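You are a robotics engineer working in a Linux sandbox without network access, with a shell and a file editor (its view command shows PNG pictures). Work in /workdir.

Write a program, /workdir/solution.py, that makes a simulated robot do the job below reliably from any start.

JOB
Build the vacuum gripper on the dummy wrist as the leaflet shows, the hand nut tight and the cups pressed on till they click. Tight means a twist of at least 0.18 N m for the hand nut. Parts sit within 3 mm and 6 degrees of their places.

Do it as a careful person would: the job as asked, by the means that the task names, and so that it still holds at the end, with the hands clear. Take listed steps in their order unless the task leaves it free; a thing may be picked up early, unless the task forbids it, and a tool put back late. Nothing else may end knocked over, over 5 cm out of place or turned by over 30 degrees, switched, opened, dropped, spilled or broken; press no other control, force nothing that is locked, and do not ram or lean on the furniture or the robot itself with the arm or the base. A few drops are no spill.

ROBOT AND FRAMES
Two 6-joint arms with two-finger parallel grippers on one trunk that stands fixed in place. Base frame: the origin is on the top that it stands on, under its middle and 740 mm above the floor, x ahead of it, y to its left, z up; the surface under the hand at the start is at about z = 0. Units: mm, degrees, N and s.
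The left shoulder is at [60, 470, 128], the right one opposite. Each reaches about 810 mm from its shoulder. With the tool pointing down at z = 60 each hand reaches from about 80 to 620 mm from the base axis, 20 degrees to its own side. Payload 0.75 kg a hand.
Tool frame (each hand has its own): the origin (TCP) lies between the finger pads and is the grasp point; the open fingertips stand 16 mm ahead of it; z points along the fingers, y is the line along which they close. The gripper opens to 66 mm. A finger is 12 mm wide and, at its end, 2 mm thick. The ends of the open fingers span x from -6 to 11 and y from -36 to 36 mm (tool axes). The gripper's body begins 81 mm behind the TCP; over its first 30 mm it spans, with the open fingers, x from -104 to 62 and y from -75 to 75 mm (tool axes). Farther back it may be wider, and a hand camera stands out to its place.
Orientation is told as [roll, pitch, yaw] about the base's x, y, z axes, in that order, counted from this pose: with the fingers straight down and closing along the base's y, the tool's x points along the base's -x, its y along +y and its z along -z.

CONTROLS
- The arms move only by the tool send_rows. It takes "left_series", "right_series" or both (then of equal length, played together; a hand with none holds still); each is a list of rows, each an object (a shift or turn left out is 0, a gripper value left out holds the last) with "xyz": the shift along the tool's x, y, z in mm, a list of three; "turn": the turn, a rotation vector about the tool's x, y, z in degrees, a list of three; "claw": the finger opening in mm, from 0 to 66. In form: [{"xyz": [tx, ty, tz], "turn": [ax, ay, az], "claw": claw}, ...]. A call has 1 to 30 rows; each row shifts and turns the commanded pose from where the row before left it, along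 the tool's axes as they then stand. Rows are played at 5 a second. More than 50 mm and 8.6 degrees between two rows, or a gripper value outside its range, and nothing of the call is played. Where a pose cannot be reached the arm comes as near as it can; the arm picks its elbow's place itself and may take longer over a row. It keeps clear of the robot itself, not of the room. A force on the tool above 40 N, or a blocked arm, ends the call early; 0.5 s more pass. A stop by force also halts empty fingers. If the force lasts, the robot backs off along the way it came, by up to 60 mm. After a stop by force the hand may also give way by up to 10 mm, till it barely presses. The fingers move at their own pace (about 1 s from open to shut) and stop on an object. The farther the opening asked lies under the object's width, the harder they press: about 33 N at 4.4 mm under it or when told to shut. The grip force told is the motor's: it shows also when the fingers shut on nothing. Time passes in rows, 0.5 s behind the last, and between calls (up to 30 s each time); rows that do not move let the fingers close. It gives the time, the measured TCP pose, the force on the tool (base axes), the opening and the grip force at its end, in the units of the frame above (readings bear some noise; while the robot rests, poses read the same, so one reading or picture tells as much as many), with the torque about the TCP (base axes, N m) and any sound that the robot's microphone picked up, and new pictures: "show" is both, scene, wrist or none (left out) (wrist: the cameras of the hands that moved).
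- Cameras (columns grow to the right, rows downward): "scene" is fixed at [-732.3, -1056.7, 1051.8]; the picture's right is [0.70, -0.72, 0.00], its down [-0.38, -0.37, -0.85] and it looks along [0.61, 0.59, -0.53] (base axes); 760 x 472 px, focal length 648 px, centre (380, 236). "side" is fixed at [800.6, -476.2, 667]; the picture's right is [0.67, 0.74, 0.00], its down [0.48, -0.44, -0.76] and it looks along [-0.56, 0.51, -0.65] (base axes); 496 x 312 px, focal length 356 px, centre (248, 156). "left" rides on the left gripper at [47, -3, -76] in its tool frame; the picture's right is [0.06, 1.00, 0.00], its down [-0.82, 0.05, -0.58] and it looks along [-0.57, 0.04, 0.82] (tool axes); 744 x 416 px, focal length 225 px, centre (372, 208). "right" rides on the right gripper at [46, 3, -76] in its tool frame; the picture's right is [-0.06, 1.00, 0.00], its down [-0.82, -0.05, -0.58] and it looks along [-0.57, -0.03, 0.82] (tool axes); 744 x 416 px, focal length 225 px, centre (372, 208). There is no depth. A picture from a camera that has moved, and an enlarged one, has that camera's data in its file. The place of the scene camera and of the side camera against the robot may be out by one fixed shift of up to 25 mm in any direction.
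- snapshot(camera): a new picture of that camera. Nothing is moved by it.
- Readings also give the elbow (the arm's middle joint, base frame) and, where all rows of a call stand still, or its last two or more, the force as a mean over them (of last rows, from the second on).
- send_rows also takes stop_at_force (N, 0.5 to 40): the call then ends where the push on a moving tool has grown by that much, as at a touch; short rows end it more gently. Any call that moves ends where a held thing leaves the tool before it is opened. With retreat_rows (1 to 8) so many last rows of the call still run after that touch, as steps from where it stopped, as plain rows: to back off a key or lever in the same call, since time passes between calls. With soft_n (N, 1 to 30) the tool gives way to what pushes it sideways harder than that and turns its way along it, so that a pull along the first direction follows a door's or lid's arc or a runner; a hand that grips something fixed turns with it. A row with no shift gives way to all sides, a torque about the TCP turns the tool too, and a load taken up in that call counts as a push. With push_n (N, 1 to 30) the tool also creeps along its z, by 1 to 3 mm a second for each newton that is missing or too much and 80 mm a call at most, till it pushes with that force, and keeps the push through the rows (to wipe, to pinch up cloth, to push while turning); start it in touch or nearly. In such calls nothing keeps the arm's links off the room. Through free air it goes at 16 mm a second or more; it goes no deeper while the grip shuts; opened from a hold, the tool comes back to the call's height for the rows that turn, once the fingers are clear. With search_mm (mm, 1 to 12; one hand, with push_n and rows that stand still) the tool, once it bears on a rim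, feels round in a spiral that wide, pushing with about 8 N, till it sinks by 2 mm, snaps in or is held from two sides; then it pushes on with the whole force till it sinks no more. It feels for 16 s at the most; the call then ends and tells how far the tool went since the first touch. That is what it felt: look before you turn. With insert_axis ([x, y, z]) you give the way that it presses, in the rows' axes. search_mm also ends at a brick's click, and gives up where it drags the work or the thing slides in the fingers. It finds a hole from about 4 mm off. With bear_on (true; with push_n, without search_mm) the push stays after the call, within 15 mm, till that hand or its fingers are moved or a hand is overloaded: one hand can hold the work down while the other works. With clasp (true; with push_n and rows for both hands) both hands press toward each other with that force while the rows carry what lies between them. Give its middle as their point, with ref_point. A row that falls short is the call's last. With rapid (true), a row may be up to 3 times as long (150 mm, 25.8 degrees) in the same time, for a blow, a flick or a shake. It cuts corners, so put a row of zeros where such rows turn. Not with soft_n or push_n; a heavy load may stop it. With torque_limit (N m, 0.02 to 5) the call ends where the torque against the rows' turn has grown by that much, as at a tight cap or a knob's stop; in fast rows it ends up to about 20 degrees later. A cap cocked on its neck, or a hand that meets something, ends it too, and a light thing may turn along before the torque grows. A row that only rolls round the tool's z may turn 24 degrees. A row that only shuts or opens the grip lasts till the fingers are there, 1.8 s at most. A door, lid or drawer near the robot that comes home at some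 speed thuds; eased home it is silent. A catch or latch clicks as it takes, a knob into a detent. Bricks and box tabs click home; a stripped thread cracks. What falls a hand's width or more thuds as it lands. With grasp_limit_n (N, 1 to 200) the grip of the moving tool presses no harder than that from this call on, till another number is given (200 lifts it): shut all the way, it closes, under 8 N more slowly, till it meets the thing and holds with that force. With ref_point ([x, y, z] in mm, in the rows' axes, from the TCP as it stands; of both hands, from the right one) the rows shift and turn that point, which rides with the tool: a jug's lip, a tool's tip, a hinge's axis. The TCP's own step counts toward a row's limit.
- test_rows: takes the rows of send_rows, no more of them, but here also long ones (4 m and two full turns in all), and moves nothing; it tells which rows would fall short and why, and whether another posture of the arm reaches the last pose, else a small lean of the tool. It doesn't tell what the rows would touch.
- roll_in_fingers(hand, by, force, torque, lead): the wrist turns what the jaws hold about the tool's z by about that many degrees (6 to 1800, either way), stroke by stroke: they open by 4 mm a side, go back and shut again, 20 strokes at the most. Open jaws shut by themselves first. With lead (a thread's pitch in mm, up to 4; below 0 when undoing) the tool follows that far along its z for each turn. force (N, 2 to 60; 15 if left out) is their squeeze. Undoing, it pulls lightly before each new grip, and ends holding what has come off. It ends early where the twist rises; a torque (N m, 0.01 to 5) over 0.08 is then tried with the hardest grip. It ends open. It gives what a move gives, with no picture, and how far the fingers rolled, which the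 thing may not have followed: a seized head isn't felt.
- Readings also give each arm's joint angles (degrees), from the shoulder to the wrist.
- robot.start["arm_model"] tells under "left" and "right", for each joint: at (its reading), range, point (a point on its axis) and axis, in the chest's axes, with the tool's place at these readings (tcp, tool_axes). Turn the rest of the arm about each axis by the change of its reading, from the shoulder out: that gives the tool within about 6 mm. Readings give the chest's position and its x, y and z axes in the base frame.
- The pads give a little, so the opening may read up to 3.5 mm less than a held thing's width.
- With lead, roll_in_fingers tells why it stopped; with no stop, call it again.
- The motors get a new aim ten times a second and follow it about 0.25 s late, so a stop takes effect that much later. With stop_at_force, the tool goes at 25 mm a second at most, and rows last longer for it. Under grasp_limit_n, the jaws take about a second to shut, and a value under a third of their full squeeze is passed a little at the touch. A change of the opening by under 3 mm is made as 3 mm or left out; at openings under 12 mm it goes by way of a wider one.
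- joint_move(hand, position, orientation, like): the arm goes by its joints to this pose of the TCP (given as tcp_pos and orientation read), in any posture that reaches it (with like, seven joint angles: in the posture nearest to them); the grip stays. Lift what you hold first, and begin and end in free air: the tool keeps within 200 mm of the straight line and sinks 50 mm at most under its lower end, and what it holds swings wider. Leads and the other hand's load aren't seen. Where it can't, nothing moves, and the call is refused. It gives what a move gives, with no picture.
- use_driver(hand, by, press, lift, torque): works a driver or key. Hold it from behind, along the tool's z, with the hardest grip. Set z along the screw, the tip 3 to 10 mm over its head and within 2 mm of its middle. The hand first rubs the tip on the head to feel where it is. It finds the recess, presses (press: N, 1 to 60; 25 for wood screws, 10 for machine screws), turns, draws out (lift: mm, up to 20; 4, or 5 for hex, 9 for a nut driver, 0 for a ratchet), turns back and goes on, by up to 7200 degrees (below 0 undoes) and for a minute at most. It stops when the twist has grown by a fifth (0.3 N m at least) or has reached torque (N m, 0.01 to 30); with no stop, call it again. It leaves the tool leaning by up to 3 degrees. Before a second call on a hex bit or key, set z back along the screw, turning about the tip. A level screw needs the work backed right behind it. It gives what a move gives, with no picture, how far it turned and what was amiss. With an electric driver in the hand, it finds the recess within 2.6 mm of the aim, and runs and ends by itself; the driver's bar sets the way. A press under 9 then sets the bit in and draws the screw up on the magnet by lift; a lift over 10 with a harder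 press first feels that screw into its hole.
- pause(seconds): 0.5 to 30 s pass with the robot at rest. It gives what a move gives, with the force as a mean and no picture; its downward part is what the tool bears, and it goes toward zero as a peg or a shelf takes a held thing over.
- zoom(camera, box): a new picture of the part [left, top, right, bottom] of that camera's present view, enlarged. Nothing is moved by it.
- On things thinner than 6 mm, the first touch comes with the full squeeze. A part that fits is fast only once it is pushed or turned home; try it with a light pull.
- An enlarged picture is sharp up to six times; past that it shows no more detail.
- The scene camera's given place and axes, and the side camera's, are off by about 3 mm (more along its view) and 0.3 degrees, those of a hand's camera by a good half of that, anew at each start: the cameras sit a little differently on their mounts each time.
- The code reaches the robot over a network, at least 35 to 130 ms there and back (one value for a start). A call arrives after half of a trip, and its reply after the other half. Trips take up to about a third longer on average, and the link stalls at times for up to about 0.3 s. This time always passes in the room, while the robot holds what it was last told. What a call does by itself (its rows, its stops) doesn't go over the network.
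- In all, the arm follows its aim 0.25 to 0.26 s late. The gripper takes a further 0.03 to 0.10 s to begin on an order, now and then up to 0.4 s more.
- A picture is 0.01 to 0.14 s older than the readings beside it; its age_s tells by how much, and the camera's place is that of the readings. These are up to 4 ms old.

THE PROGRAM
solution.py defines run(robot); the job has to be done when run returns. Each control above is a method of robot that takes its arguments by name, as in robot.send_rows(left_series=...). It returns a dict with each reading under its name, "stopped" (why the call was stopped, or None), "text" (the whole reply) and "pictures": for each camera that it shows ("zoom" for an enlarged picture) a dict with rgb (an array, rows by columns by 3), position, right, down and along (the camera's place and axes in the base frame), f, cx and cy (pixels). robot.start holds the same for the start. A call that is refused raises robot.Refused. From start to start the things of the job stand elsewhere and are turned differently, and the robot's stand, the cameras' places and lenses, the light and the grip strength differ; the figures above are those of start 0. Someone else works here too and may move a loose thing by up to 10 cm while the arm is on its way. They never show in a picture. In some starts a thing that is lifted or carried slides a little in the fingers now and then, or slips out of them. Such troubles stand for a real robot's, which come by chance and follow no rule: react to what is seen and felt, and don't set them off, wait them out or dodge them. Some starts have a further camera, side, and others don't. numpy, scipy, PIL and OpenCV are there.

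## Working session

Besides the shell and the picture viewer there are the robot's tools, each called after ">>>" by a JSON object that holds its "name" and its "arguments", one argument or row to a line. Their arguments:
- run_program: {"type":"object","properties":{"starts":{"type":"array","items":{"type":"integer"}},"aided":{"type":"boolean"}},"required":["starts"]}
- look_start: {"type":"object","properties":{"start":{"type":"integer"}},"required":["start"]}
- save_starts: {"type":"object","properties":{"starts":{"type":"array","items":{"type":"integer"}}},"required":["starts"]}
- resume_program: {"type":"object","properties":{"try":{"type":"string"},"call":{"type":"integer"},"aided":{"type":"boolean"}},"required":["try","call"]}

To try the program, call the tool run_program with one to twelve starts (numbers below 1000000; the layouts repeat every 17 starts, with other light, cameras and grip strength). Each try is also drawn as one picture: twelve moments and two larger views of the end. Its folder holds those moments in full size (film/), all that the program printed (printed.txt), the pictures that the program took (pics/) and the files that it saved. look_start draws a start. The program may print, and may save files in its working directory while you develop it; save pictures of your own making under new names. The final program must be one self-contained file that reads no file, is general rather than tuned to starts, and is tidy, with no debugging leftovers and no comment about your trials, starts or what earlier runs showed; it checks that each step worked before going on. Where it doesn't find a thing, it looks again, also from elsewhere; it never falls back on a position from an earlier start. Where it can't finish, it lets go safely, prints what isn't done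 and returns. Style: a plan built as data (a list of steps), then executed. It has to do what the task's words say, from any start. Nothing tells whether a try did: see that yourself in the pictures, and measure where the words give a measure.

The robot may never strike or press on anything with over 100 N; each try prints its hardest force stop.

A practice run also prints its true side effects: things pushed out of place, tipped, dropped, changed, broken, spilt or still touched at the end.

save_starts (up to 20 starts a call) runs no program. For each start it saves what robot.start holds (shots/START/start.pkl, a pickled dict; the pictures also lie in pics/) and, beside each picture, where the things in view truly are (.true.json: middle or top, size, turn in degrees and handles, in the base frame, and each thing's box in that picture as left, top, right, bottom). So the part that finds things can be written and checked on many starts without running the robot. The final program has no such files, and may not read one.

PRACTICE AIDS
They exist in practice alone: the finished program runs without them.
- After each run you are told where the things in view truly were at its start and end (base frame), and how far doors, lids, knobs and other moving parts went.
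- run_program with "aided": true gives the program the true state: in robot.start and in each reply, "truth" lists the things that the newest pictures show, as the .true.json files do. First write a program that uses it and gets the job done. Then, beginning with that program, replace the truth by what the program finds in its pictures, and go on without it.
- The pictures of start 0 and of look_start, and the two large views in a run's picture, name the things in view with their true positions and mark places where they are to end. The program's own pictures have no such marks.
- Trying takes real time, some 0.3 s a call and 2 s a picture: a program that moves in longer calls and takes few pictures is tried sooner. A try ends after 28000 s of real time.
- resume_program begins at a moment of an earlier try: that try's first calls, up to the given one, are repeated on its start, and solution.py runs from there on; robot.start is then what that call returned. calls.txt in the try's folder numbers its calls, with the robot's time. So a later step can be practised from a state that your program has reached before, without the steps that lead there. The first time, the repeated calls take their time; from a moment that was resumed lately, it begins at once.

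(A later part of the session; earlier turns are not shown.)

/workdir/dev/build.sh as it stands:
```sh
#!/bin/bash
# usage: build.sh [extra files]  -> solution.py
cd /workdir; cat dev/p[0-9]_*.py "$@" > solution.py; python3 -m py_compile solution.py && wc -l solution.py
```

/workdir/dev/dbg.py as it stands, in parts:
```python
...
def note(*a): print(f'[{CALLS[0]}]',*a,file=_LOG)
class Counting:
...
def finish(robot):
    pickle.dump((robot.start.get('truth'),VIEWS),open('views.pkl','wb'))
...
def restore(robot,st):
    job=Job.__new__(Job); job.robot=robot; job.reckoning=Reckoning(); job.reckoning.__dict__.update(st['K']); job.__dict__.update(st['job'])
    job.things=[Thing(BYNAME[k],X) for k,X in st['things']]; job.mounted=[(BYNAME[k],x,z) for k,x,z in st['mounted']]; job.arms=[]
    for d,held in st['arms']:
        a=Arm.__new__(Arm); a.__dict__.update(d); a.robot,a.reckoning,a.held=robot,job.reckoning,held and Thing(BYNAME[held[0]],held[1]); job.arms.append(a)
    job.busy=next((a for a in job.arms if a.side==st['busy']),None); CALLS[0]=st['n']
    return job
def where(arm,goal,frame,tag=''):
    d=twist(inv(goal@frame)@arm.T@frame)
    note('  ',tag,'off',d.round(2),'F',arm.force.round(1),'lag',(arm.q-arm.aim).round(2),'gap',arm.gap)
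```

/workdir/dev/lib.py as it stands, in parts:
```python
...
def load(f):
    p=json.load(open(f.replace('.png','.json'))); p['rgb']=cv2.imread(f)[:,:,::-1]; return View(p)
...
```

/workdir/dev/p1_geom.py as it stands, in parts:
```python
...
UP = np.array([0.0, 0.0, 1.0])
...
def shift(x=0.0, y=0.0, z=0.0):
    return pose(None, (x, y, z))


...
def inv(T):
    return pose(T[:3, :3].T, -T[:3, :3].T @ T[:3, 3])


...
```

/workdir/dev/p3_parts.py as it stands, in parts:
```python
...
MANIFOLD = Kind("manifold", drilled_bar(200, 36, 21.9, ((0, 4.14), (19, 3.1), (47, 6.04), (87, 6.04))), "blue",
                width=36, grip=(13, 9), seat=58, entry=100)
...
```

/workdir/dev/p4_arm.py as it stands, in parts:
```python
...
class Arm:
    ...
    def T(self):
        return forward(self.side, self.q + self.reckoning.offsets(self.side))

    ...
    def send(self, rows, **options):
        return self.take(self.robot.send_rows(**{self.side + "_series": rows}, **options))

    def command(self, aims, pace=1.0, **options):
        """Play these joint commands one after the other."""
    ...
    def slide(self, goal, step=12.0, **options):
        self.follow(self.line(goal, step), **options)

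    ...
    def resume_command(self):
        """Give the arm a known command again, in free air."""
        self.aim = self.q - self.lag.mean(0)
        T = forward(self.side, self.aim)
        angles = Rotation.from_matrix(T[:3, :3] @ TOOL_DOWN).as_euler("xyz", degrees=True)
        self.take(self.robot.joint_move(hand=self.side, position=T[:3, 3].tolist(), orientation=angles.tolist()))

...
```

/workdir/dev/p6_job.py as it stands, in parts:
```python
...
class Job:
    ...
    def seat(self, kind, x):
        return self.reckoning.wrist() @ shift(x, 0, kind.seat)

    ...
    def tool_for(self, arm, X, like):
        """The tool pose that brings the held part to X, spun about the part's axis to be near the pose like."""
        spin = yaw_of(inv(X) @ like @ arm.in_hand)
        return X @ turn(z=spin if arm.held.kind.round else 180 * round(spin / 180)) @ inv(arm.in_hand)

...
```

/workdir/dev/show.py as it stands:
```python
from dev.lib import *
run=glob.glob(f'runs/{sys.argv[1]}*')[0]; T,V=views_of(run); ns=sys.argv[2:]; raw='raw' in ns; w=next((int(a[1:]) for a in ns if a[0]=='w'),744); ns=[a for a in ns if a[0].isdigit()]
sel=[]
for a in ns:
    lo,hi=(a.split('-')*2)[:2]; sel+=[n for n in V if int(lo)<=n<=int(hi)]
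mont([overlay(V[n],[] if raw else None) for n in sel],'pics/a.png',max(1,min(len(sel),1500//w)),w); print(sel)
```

```bash
cd /workdir; sed -n '/STATE adapter0/,$p' runs/014_start0/log.txt | cut -c1-200
```

```text
[72] STATE adapter0
[72] MOUNT adapter 0 left lean 0 cost 6.9 room 23.0 (407.5 290.5 0.9 | 139.7 tilt 0.4)
[75]    fit adapter score 0.91 n 185 (407.3 286.8 0.5 | 139.6 tilt 0.4) moved [-2.2  3.  -0.5 -0.4  0.5 -0.1] sd [0.04 0.04 0.12 0.43 0.18 0.1 ]
[75]    obs left ok chi 1.4 tool moved [-1.   0.3 -0.6] dq [ 0.1 -0.6  0.7 -0.7  0.8 -1.2] cam [0.2 0.5 1. ] wrist [300.2  29.8  90.1]
[79]    gap 49.6
[81]    fit adapter score 0.89 n 171 (238.0 30.0 110.5 | 89.7 tilt 0.5) moved [ 0.3  0.8  0.5  0.   0.1 -0.3] sd [0.04 0.04 0.08 0.28 0.13 0.09]
[82]    fit build score 0.83 n 321 (299.3 31.6 -0.7 | 90.0 tilt 0.2) moved [ 1.8  0.9 -0.7  0.1 -0.1 -0. ] sd [0.04 0.13 0.32 0.1  0.11 0.11]
[82]    obs left ok chi 1.1 tool moved [ 0.7 -1.3  0.5] dq [ 0.  -0.5  0.4 -0.6  0.8 -1.1] cam [0.1 0.6 0.9] wrist [300.5  29.8  90. ]
[83]    over off [ 2.65 -0.63 62.96  0.14 -0.21  0.1 ] F [-4.2  5.  -1.7] lag [ 0.14 -0.01  1.57  0.14 -0.39  0.1 ] gap 49.6
[84]    near off [ 0.62 -1.77 59.66  0.04 -0.11  0.1 ] F [-3.4  5.9 -1.1] lag [ 0.29  0.26  1.06 -0.08  0.38  0.21] gap 49.6
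[92]    settled 8 off [-0.37  0.34 60.36  0.14 -0.11 -0.1 ] F [ 2.2 -3.3 -2.4] lag [ 0.06  1.55  0.95 -0.11 -0.43  0.22] gap 49.6
[93] STATE adapter0_over
[94]    aim 53.5 off [-0.72  0.47 54.54 -0.06  0.09 -0.08] F [ 2.6 -4.7  0.4] lag [0.05 1.53 0.06 0.04 0.31 0.1 ] gap 49.6
[95]    aim 46.5 off [-0.03  0.32 45.68  0.14 -0.21 -0.07] F [ 0.9 -0.6  1.6] lag [ 0.05  0.44 -0.    0.02  0.48  0.15] gap 49.6
[96]    aim 39.5 off [ 0.02  1.07 38.06  0.04 -0.01 -0.16] F [ 0.8 -0.7  1.5] lag [-0.02  0.19  0.54  0.01 -0.03  0.17] gap 49.6
[97]    aim 32.5 off [-0.22  0.59 31.3   0.13 -0.21 -0.15] F [-0.1  0.5  0.3] lag [0.01 0.47 0.02 0.01 0.43 0.19] gap 49.6
[98]    aim 25.5 off [-0.11  1.05 23.37  0.03  0.09 -0.13] F [ 0.  -0.8  1. ] lag [-0.    0.2   0.66 -0.05 -0.25  0.17] gap 49.6
[99]    aim 18.5 off [ 0.04  1.   16.16 -0.07  0.29 -0.11] F [ 1.4 -3.9  1. ] lag [ 0.01  0.02  1.01 -0.06 -0.65  0.17] gap 49.6
[100]    aim 11.5 off [-0.03  1.12 11.38  0.03  0.19 -0.11] F [ 1.  -0.8  1.5] lag [ 0.01  0.02  0.58 -0.1  -0.08  0.18] gap 49.6
[101]    aim 4.5 off [ 0.13  1.    4.41  0.03 -0.01 -0.2 ] F [ 1.3 -0.7  1.7] lag [-0.01  0.14  0.36  0.01  0.19  0.22] gap 49.6
[102]    aim -2.5 off [-0.84  0.49  0.8   0.03  0.19 -0.19] F [ 0.1  0.1 10.3] lag [ 0.03  0.03 -0.11 -0.09  0.61  0.28] gap 49.6
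[103]    aim -6.0 off [-0.87  0.46  0.78 -0.07  0.29 -0.19] F [ 0.1  0.1 15.5] lag [ 0.01 -0.29 -0.26 -0.06  0.93  0.25] gap 49.6
[108]    fit build score 0.83 n 562 (300.5 29.6 0.3 | 89.9 tilt 0.7) moved [-0.1 -0.   0.3  0.1 -0.7 -0.1] sd [0.09 0.08 0.24 0.1  0.1  0.11]
[108]    obs left ok chi 16.2 tool moved [ 2.6 -0.7 -0.2] dq [ 0.3 -0.2  0.  -0.8  0.7 -0.7] cam [0.4 0.3 0.9] wrist [302.9  28.2  89.8]
[108] STATE manifold0
[108] MOUNT manifold 0 left lean 0 cost 6.1 room 29.4 (175.8 36.5 0.6 | 122.1 tilt 0.5)
[111]    fit manifold score 0.94 n 220 (179.3 33.6 0.4 | 122.0 tilt 0.2) moved [-4.3 -1.4 -0.2 -0.4  0.4 -0.2] sd [0.13 0.12 0.24 0.88 0.16 0.05]
[111]    obs left ok chi 0.1 tool moved [-0.1  0.3 -0.4] dq [ 0.3 -0.1  0.  -0.7  0.8 -0.7] cam [0.4 0.3 0.8] wrist [302.8  28.2  89.8]
[115]    gap 35.8
[117]    fit manifold score 0.88 n 196 (246.4 28.9 106.1 | 90.1 tilt 0.5) moved [-0.1  0.5 -0.2  0.1 -0.  -0.1] sd [0.1  0.09 0.13 0.63 0.1  0.05]
[118]    fit build score 0.83 n 244 (301.9 28.5 0.7 | 89.7 tilt 0.9) moved [ 0.3  1.   0.7  0.9 -0.1 -0.1] sd [0.13 0.26 0.56 0.18 0.16 0.19]
[118]    obs left ok chi 9.8 tool moved [-0.3 -0.3 -0.9] dq [ 0.1 -0.1  0.1 -0.4  0.6 -0.8] cam [0.4 0.3 0.8] wrist [302.9  28.1  89.8]
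[119]    over off [ 1.49  0.9  45.82  0.09 -0.5  -0.07] F [-2.8  5.4 -4.6] lag [ 0.02  0.51  1.08  0.17 -0.12  0.04] gap 35.8
[120]    near off [ 0.05  0.67 44.39  0.1  -0.1  -0.07] F [ 3.1 -5.3 -1.5] lag [ 0.02  2.02 -0.18  0.06  0.62  0.09] gap 35.8
[120]    settled 0 off [ 0.05  0.67 44.39  0.1  -0.1  -0.07] F [ 3.1 -5.3 -1.5] lag [ 0.02  2.02 -0.18  0.06  0.62  0.09] gap 35.8
[121] STATE manifold0_over
[122]    aim 37.5 off [-0.16  0.56 39.36 -0.1   0.21 -0.06] F [ 1.9 -5.1  3. ] lag [ 0.07  1.7  -0.1   0.08  0.52  0.15] gap 35.8
[123]    aim 30.5 off [-0.07  0.61 39.2  -0.29  0.81  0.04] F [-1.7  3.2 16.1] lag [ 0.06 -0.54 -0.1  -0.05  0.68  0.12] gap 35.8
[124]    aim 23.5 off [-0.07  0.67 38.97 -0.38  1.11  0.05] F [-5.   7.  22.9] lag [ 0.17 -1.05 -0.54 -0.29  1.32  0.15] gap 35.8
[129]    fit build score 0.95 n 348 (304.0 29.0 -0.7 | 89.5 tilt 1.2) moved [ 0.9 -1.1 -0.7 -1.2 -0.2 -0.3] sd [0.15 0.07 0.37 0.36 0.27 0.08]
[129]    obs left ok chi 10.6 tool moved [ 0.3 -0.1  0.6] dq [ 0.2 -0.1  0.1 -0.6  0.6 -0.9] cam [0.4 0.3 0.8] wrist [302.6  28.3  89.8]
[129] STATE end
```

```bash
cd /workdir; dev/py dev/show.py 014 81 82 108 117 118 121 124-129
```

```text
[81, 82, 108, 117, 118, 121, 125, 129]
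```

View /workdir/pics/a.png

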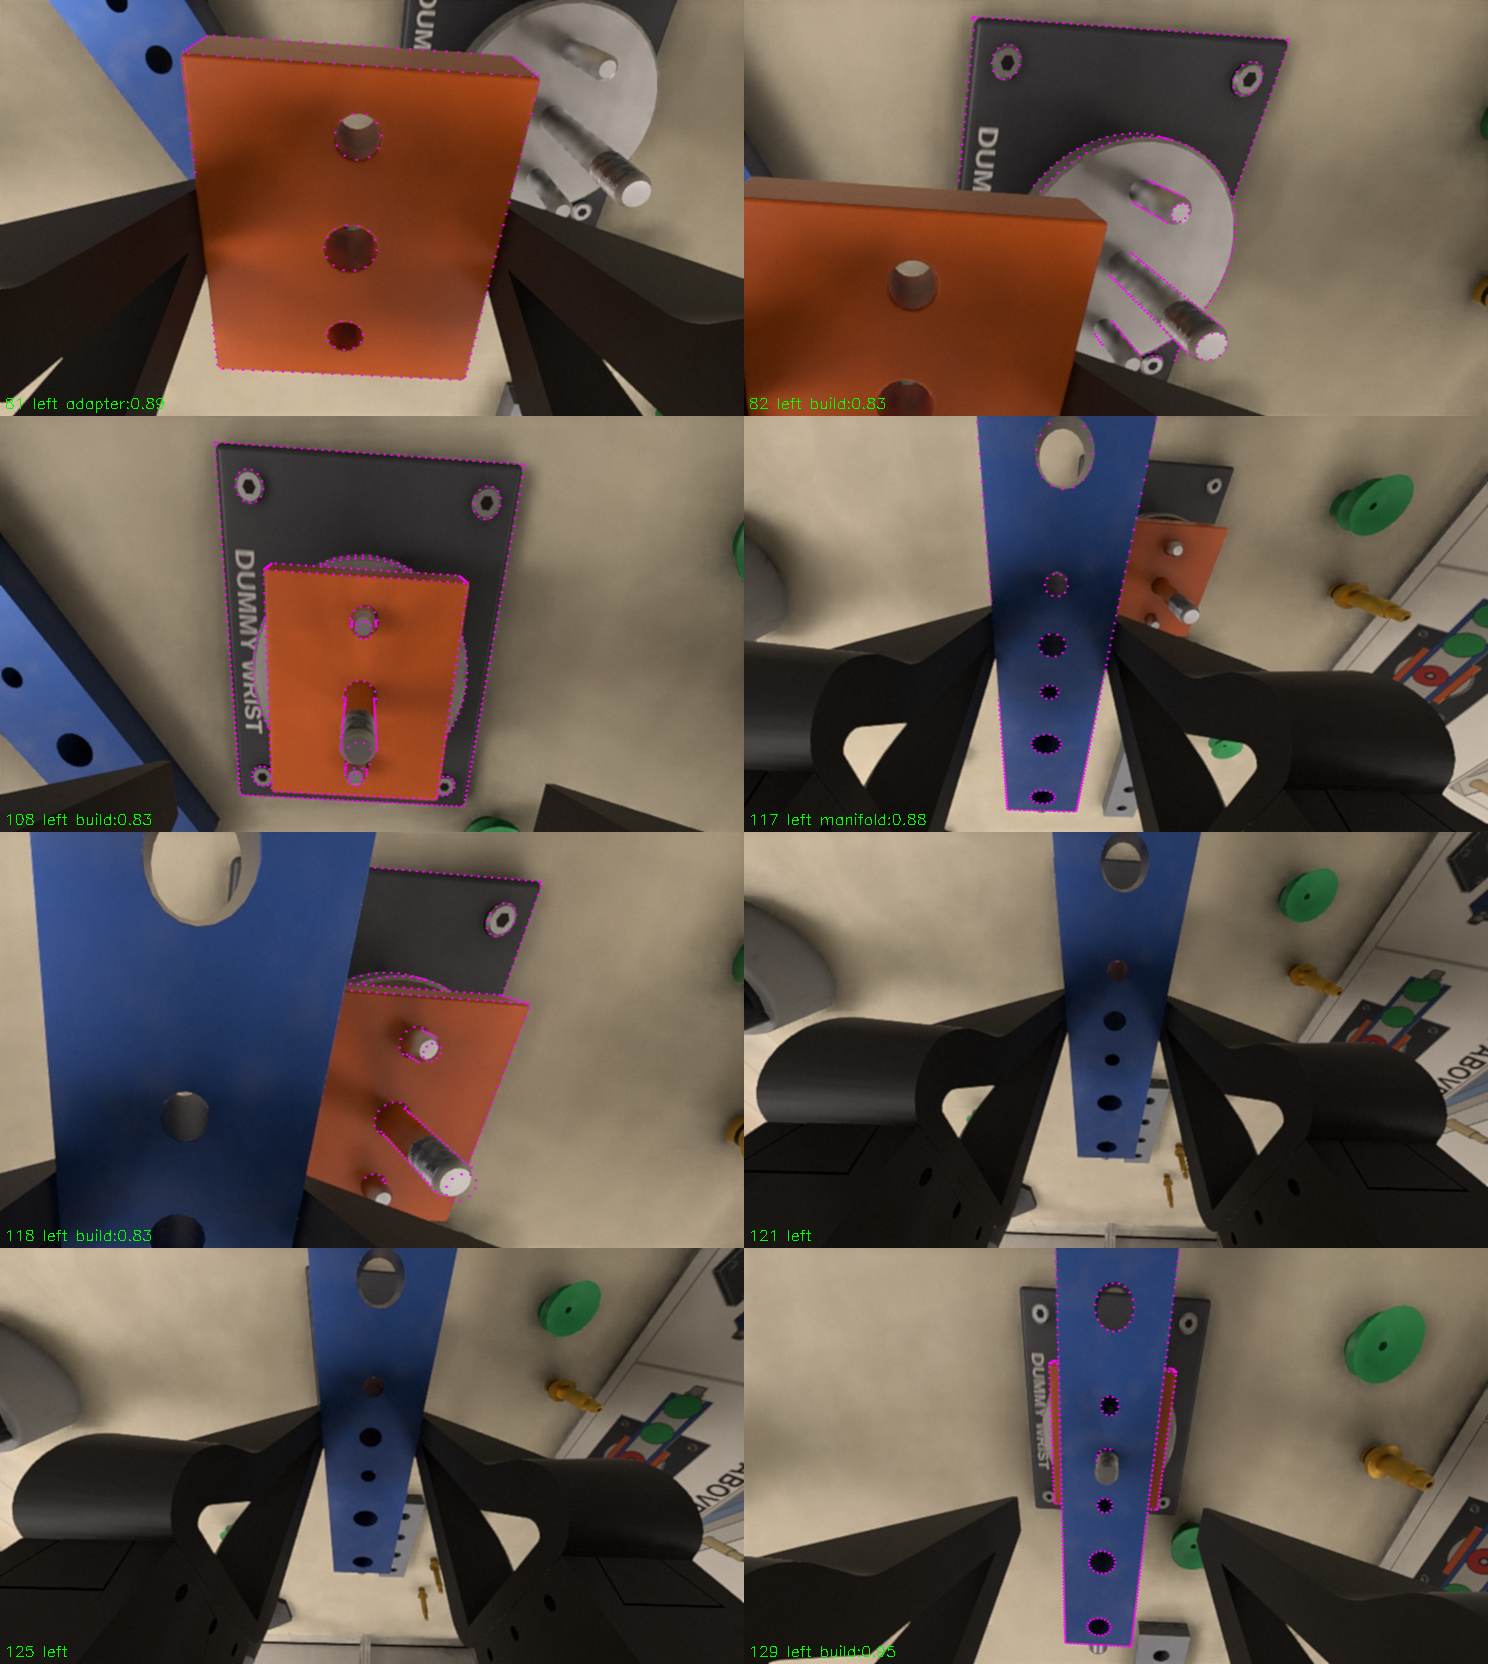

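```bash
cd /workdir; cat > dev/x9.py <<'E'
def run(robot):
    robot=Counting(robot); job=restore(robot,pickle.load(open('/workdir/runs/014_start0/state_manifold0_over.pkl','rb')))
    arm=job.busy; arm.slide(shift(z=15)@arm.T); arm.command([arm.q-arm.lag.mean(0)])
    for name,j,step,tog in(('J4',4,.1,0),('J4 toggled',4,.1,.3),('J3',3,.1,0),('J3 toggled',3,.1,.3),('J5',5,.15,0),('J0',0,.05,0),('J0 toggled',0,.05,.3)):
        a0=arm.aim.copy(); q0=arm.q.copy(); out=[]
        for k in range(1,15):
            a=a0.copy(); a[j]+=k*step; a[1]+=tog*(-1)**k; arm.command([a]); out.append(arm.q[j]-q0[j])
        note(name,np.round(out,2),'others',(arm.q-q0).round(2))
        a=arm.aim.copy(); a[1]=a0[1]; arm.command([a])
    finish(robot)
E
dev/build.sh dev/dbg.py dev/x9.py
```

```text
1246 solution.py
```

>>> {"name": "resume_program", "arguments": {
  "try": "014_start0",
  "call": 121
}}

```text
start 0: the program ran to its end; ended at 246 s after 107 calls; force stops 0; side effects: vac manifold is still touched; picture: runs/015_start0/film.png
truly, at the start (base frame, mm): wrist adapter middle [412.0, 288.0, 8.0], turned 140.0 degrees; vacuum manifold middle [181.0, 36.0, 11.0], turned -58.0 degrees; cup stem middle [300.0, 116.0, 26.0], turned 91.0 degrees; cup stem middle [419.0, -260.0, 26.0], turned 11.0 degrees; cup stem middle [460.0, 18.0, 26.0], turned 150.0 degrees; cup stem middle [419.0, -360.0, 26.0], turned 84.0 degrees; clamp strip middle [328.0, 343.0, 18.0], turned -94.0 degrees; hand nut middle [201.0, 388.0, 9.0], turned -151.0 degrees; suction cup middle [430.0, 71.0, 12.0], turned 102.0 degrees; suction cup middle [140.0, -189.0, 12.0], turned -1.0 degrees; suction cup middle [362.0, -39.0, 12.0], turned -64.0 degrees; suction cup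 middle [433.0, -138.0, 12.0], turned -120.0 degrees; stem holder middle [355.0, -205.0, 9.0], turned -90.0 degrees; strip rest middle [328.0, 343.0, 7.0], turned -94.0 degrees; leaflet middle [600.0, 106.0, 133.0], turned -92.0 degrees
truly, at the end (base frame, mm): wrist adapter middle [305.0, 30.0, 50.0], turned 90.0 degrees; vacuum manifold middle [319.0, 48.0, 129.0], turned -91.0 degrees; cup stem middle [300.0, 116.0, 26.0], turned 91.0 degrees; cup stem middle [419.0, -260.0, 26.0], turned 11.0 degrees; cup stem middle [460.0, 18.0, 26.0], turned 150.0 degrees; cup stem middle [419.0, -360.0, 26.0], turned 84.0 degrees; clamp strip middle [328.0, 343.0, 18.0], turned -94.0 degrees; hand nut middle [201.0, 388.0, 9.0], turned -151.0 degrees; suction cup middle [430.0, 71.0, 12.0], turned 102.0 degrees; suction cup middle [140.0, -189.0, 12.0], turned -1.0 degrees; suction cup middle [362.0, -39.0, 12.0], turned -64.0 degrees; suction cup middle [433.0, -138.0, 12.0], turned -120.0 degrees; stem holder middle [355.0, -205.0, 9.0], turned -90.0 degrees; leaflet middle [600.0, 106.0, 133.0], turned -92.0 degrees; strip rest middle [328.0, 343.0, 7.0], turned -94.0 degrees
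```

```bash
cd /workdir; ls runs | tail -1; cat runs/015*/log.txt | cut -c1-200; sed -n '119,124p' runs/014_start0/calls.txt | cut -c1-200
```

```text
015_start0
[137] J4 [0.02 0.05 0.05 0.04 0.66 0.64 0.58 0.7  0.76 0.74 0.74 0.71 1.25 1.27] others [ 0.06  0.03  0.19 -0.17  1.27  0.06]
[152] J4 toggled [0.32 0.2  0.32 0.3  0.71 0.52 0.87 0.8  1.18 0.99 1.42 1.34 1.87 1.99] others [-0.06 -0.03 -0.44  0.19  1.99 -0.09]
[167] J3 [0.   0.04 0.04 0.32 0.33 0.33 0.72 0.72 0.72 0.72 0.8  1.17 1.2  1.2 ] others [-0.03 -0.09  0.58  1.2  -0.61 -0.04]
[182] J3 toggled [-0.04  0.19  0.19  0.53  0.5   0.77  0.74  0.87  1.11  1.15  1.15  1.15  1.23  1.58] others [ 0.03  0.04 -0.    1.58  0.09  0.03]
[197] J5 [0.   0.29 0.3  0.31 0.51 0.5  0.79 0.79 1.09 1.17 1.16 1.56 1.78 1.77] others [-0.03  0.1  -0.09 -0.04  0.09  1.77]
[212] J0 [ 0.    0.   -0.   -0.   -0.    0.01  0.01  0.15  0.16  0.27  0.26  0.4   0.4   0.41] others [ 0.41 -0.03  0.07  0.05 -0.19  0.3 ]
[227] J0 toggled [0.12 0.14 0.17 0.16 0.21 0.38 0.44 0.47 0.47 0.63 0.61 0.64 0.66 0.85] others [ 0.85 -0.03 -0.19 -0.02  0.35  0.17]
119 161.7 s send_rows
120 162.9 s send_rows
121 162.9 s snapshot
122 164.4 s send_rows
123 165.8 s send_rows
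124 167.3 s send_rows
```

```bash
cd /workdir; cat > dev/x9.py <<'E'
def run(robot):
    robot=Counting(robot); job=restore(robot,pickle.load(open('/workdir/runs/014_start0/state_manifold0_over.pkl','rb')))
    arm=job.busy; F=arm.in_hand; goal=job.tool_for(arm,job.seat(MANIFOLD,0),arm.T)
    try:
      for k,(dx,dy) in enumerate(((0,0),(1.5,0),(0,-2),(-2,2))):
        arm.slide(shift(dx,dy,52)@goal); arm.slide(shift(dx,dy,45)@goal,3); where(arm,goal,F,'START')
        t=arm.reply['time']
        r=arm.send([{}]*3,push_n=10,search_mm=3,insert_axis=(arm.T[:3,:3].T@-UP).tolist()); where(arm,goal,F,'after %.1f s'%(r['time']-t)); note(r['text'][:500] if k==0 else r['text'][:260])
        if k==0: note(list(r))
        r=arm.send([{}]*3); where(arm,goal,F,'rest')
        arm.aim=arm.q-arm.lag.mean(0); h=(inv(goal@F)@arm.T@F)[2,3]
        arm.slide(shift(z=62-h)@arm.T,4,free=False); where(arm,goal,F,'out')
        t=arm.reply['time']; arm.resume_command(); where(arm,goal,F,'resumed %.1f s'%(arm.reply['time']-t))
    except Exception: note(traceback.format_exc())
    finish(robot)
E
dev/build.sh dev/dbg.py dev/x9.py
```

```text
1251 solution.py
```

>>> {"name": "resume_program", "arguments": {
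  "try": "014_start0",
  "call": 121
}}

```text
start 0: the program ran to its end; ended at 230 s after 24 calls; force stops 0; side effects: vac manifold is still touched; picture: runs/016_start0/film.png
truly, at the start (base frame, mm): wrist adapter middle [412.0, 288.0, 8.0], turned 140.0 degrees; vacuum manifold middle [181.0, 36.0, 11.0], turned -58.0 degrees; cup stem middle [300.0, 116.0, 26.0], turned 91.0 degrees; cup stem middle [419.0, -260.0, 26.0], turned 11.0 degrees; cup stem middle [460.0, 18.0, 26.0], turned 150.0 degrees; cup stem middle [419.0, -360.0, 26.0], turned 84.0 degrees; clamp strip middle [328.0, 343.0, 18.0], turned -94.0 degrees; hand nut middle [201.0, 388.0, 9.0], turned -151.0 degrees; suction cup middle [430.0, 71.0, 12.0], turned 102.0 degrees; suction cup middle [140.0, -189.0, 12.0], turned -1.0 degrees; suction cup middle [362.0, -39.0, 12.0], turned -64.0 degrees; suction cup middle [433.0, -138.0, 12.0], turned -120.0 degrees; stem holder middle [355.0, -205.0, 9.0], turned -90.0 degrees; strip rest middle [328.0, 343.0, 7.0], turned -94.0 degrees; leaflet middle [600.0, 106.0, 133.0], turned -92.0 degrees
truly, at the end (base frame, mm): wrist adapter middle [305.0, 30.0, 50.0], turned 90.0 degrees; vacuum manifold middle [305.0, 30.0, 124.0], turned -90.0 degrees; cup stem middle [300.0, 116.0, 26.0], turned 91.0 degrees; cup stem middle [419.0, -260.0, 26.0], turned 11.0 degrees; cup stem middle [460.0, 18.0, 26.0], turned 150.0 degrees; cup stem middle [419.0, -360.0, 26.0], turned 84.0 degrees; clamp strip middle [328.0, 343.0, 18.0], turned -94.0 degrees; hand nut middle [201.0, 388.0, 9.0], turned -151.0 degrees; suction cup middle [430.0, 71.0, 12.0], turned 102.0 degrees; suction cup middle [140.0, -189.0, 12.0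], turned -1.0 degrees; suction cup middle [362.0, -39.0, 12.0], turned -64.0 degrees; suction cup middle [433.0, -138.0, 12.0], turned -120.0 degrees; stem holder middle [355.0, -205.0, 9.0], turned -90.0 degrees; leaflet middle [600.0, 106.0, 133.0], turned -92.0 degrees; strip rest middle [328.0, 343.0, 7.0], turned -94.0 degrees
```

```bash
cd /workdir; cat runs/016*/log.txt | grep -v '^left\|^right\|^chest' | cut -c1-330
```

```text
[123]    START off [ 0.96 -0.37 40.18 -0.01 -0.36  0.19] F [ 4.3 -8.  -1.9] lag [0.18 2.4  0.33 0.05 0.17 0.16] gap 35.8
[124]    send_rows {'push_n': 10, 'search_mm': 3, 'insert_axis': [-0.005737910836475343, -0.0016204109660608325, 0.9999822251657945]} {'stopped': 'stopped in row 3 (left hand): it sank and bears again, or is held from two sides; the commanded pose is now the measured one', 'time': 173.7, "left joints allow a turn about the tool'
[124]    after 8.6 s off [ 0.11  1.2  -0.44 -1.39  1.66  0.19] F [ 0.7 -2.6  4. ] lag [ -0.13   2.01   8.9    0.32 -10.43  -0.26] gap 35.8
[124] time: 173.7
[124] ['stopped', 'text', 'time', 'left_tcp_pos', 'left_orientation', 'left_contact_force', 'left_mean force', 'left_ft_torque', 'left_finger_gap', 'left_finger_force', 'left_joint angles', 'left_elbow', 'right_tcp_pos', 'right_orientation', 'right_contact_force', 'right_mean force', 'right_ft_torque', 'right_finger_gap', 'right
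[125]    rest off [ 0.07  1.21 -0.44 -1.38  1.76  0.19] F [ 0.8 -2.7  4.4] lag [ -0.11   1.95   9.     0.27 -10.57  -0.23] gap 35.8
[126]    out off [ 0.62  1.59 53.73 -0.69  0.95  0.1 ] F [ 0.8 -1.3 -5.8] lag [ 0.21  3.22  0.85 -0.22  0.09  0.28] gap 35.8
[127]    joint_move {'hand': 'left'} {'stopped': None, 'time': 179.6}
[127]    resumed 0.8 s off [ 0.62  1.46 54.03 -0.79  0.96  0.1 ] F [ 0.9 -2.6 -2.2] lag [0.09 1.41 0.43 0.12 0.18 0.12] gap 35.8
[129]    START off [ 0.39 -1.07 44.66 -0.   -0.15  0.09] F [ 0.3 -1.4 -0.9] lag [-0.09  0.59  0.18  0.04  0.4  -0.21] gap 35.8
[130]    send_rows {'push_n': 10, 'search_mm': 3, 'insert_axis': [-0.0022077225111768006, -0.001540747616421586, 0.9999963760224815]} {'stopped': 'stopped in row 3 (left hand): it sank and bears again, or is held from two sides; the commanded pose is now the measured one', 'time': 192.8, "left joints allow a turn about the tool'
[130]    after 11.1 s off [ 0.43  1.22 -0.79 -0.51  0.34  0.25] F [ 1.5 -1.6  4.1] lag [-0.41  1.48  7.46  0.25 -8.45 -0.75] gap 35.8
[130] time: 192.8
[131]    rest off [ 0.43  1.22 -0.79 -0.51  0.34  0.25] F [ 1.1 -2.5  2.5] lag [-0.41  1.48  7.46  0.25 -8.45 -0.75] gap 35.8
[132]    out off [ 0.42  1.6  55.16 -0.11 -0.26  0.28] F [ 1.  -1.6 -6.2] lag [ 0.02  3.03  1.12 -0.03 -0.22 -0.18] gap 35.8
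[133]    joint_move {'hand': 'left'} {'stopped': None, 'time': 198.7}
[133]    resumed 0.8 s off [-0.01  1.5  55.45 -0.1  -0.16  0.28] F [-1.1  1.3 -5.2] lag [ 0.04  1.46  0.5  -0.01  0.11  0.02] gap 35.8
[135]    START off [-1.95  1.07 43.07  0.2  -0.06 -0.01] F [ 0.8 -0.2 -1.1] lag [-0.11  0.5   0.5  -0.07 -0.06  0.17] gap 35.8
[136]    send_rows {'push_n': 10, 'search_mm': 3, 'insert_axis': [-0.0005378455280574652, 0.001962255462903746, 0.9999979301357008]} {'stopped': 'stopped in row 3 (left hand): it sank and bears again, or is held from two sides; the commanded pose is now the measured one', 'time': 209.5, "left joints allow a turn about the tool's
[136]    after 8.4 s off [ 0.73  1.56 -0.99 -0.41  0.34  0.35] F [ 0.6 -2.4  4.8] lag [-0.16  1.07  8.07  0.28 -8.84 -0.32] gap 35.8
[136] time: 209.5
[137]    rest off [ 0.73  1.56 -0.99 -0.41  0.34  0.35] F [ 2.3 -1.2  2.6] lag [-0.16  1.07  8.07  0.28 -8.84 -0.32] gap 35.8
[138]    out off [ 1.06  1.9  54.27 -0.11 -0.36  0.28] F [ 1.  -1.  -5.9] lag [-0.03  2.97  1.53  0.1  -0.48 -0.08] gap 35.8
[139]    joint_move {'hand': 'left'} {'stopped': None, 'time': 215.4}
[139]    resumed 0.8 s off [ 1.25  2.04 54.67 -0.01 -0.36  0.28] F [-1.4  2.1 -5.1] lag [ 0.05  1.36  0.76 -0.05  0.    0.08] gap 35.8
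[141]    START off [ 1.96  2.11 43.85  0.   -0.05 -0.31] F [ 4.  -7.1 -2.6] lag [-0.14  2.33  0.36  0.12  0.09 -0.01] gap 35.8
[142]    send_rows {'push_n': 10, 'search_mm': 3, 'insert_axis': [-0.00043144915942018146, -0.0015030903908352141, 0.9999987772847023]} {'stopped': 'stopped in row 3 (left hand): it sank and bears again, or is held from two sides; the commanded pose is now the measured one', 'time': 224.2, "left joints allow a turn about the too
[142]    after 6.7 s off [-0.18  0.87 -0.91 -0.57  1.86 -0.33] F [ 1.9 -2.3  5.6] lag [  0.05   3.03   7.87  -0.33 -10.06   0.31] gap 35.8
[142] time: 224.2
[143]    rest off [-0.21  0.87 -0.92 -0.57  1.96 -0.33] F [ 0.6 -2.1  5.9] lag [  0.07   2.97   7.98  -0.38 -10.19   0.34] gap 35.8
[144]    out off [ 0.45  1.68 53.73 -0.37  1.16 -0.4 ] F [ 0.9 -2.  -5.4] lag [-0.14  2.94  1.73  0.3  -0.56  0.08] gap 35.8
[145]    joint_move {'hand': 'left'} {'stopped': None, 'time': 230.1}
[145]    resumed 0.8 s off [ 0.45  1.58 53.93 -0.37  1.16 -0.4 ] F [-0.4  2.1 -3.3] lag [0.01 1.41 0.71 0.06 0.02 0.03] gap 35.8
```

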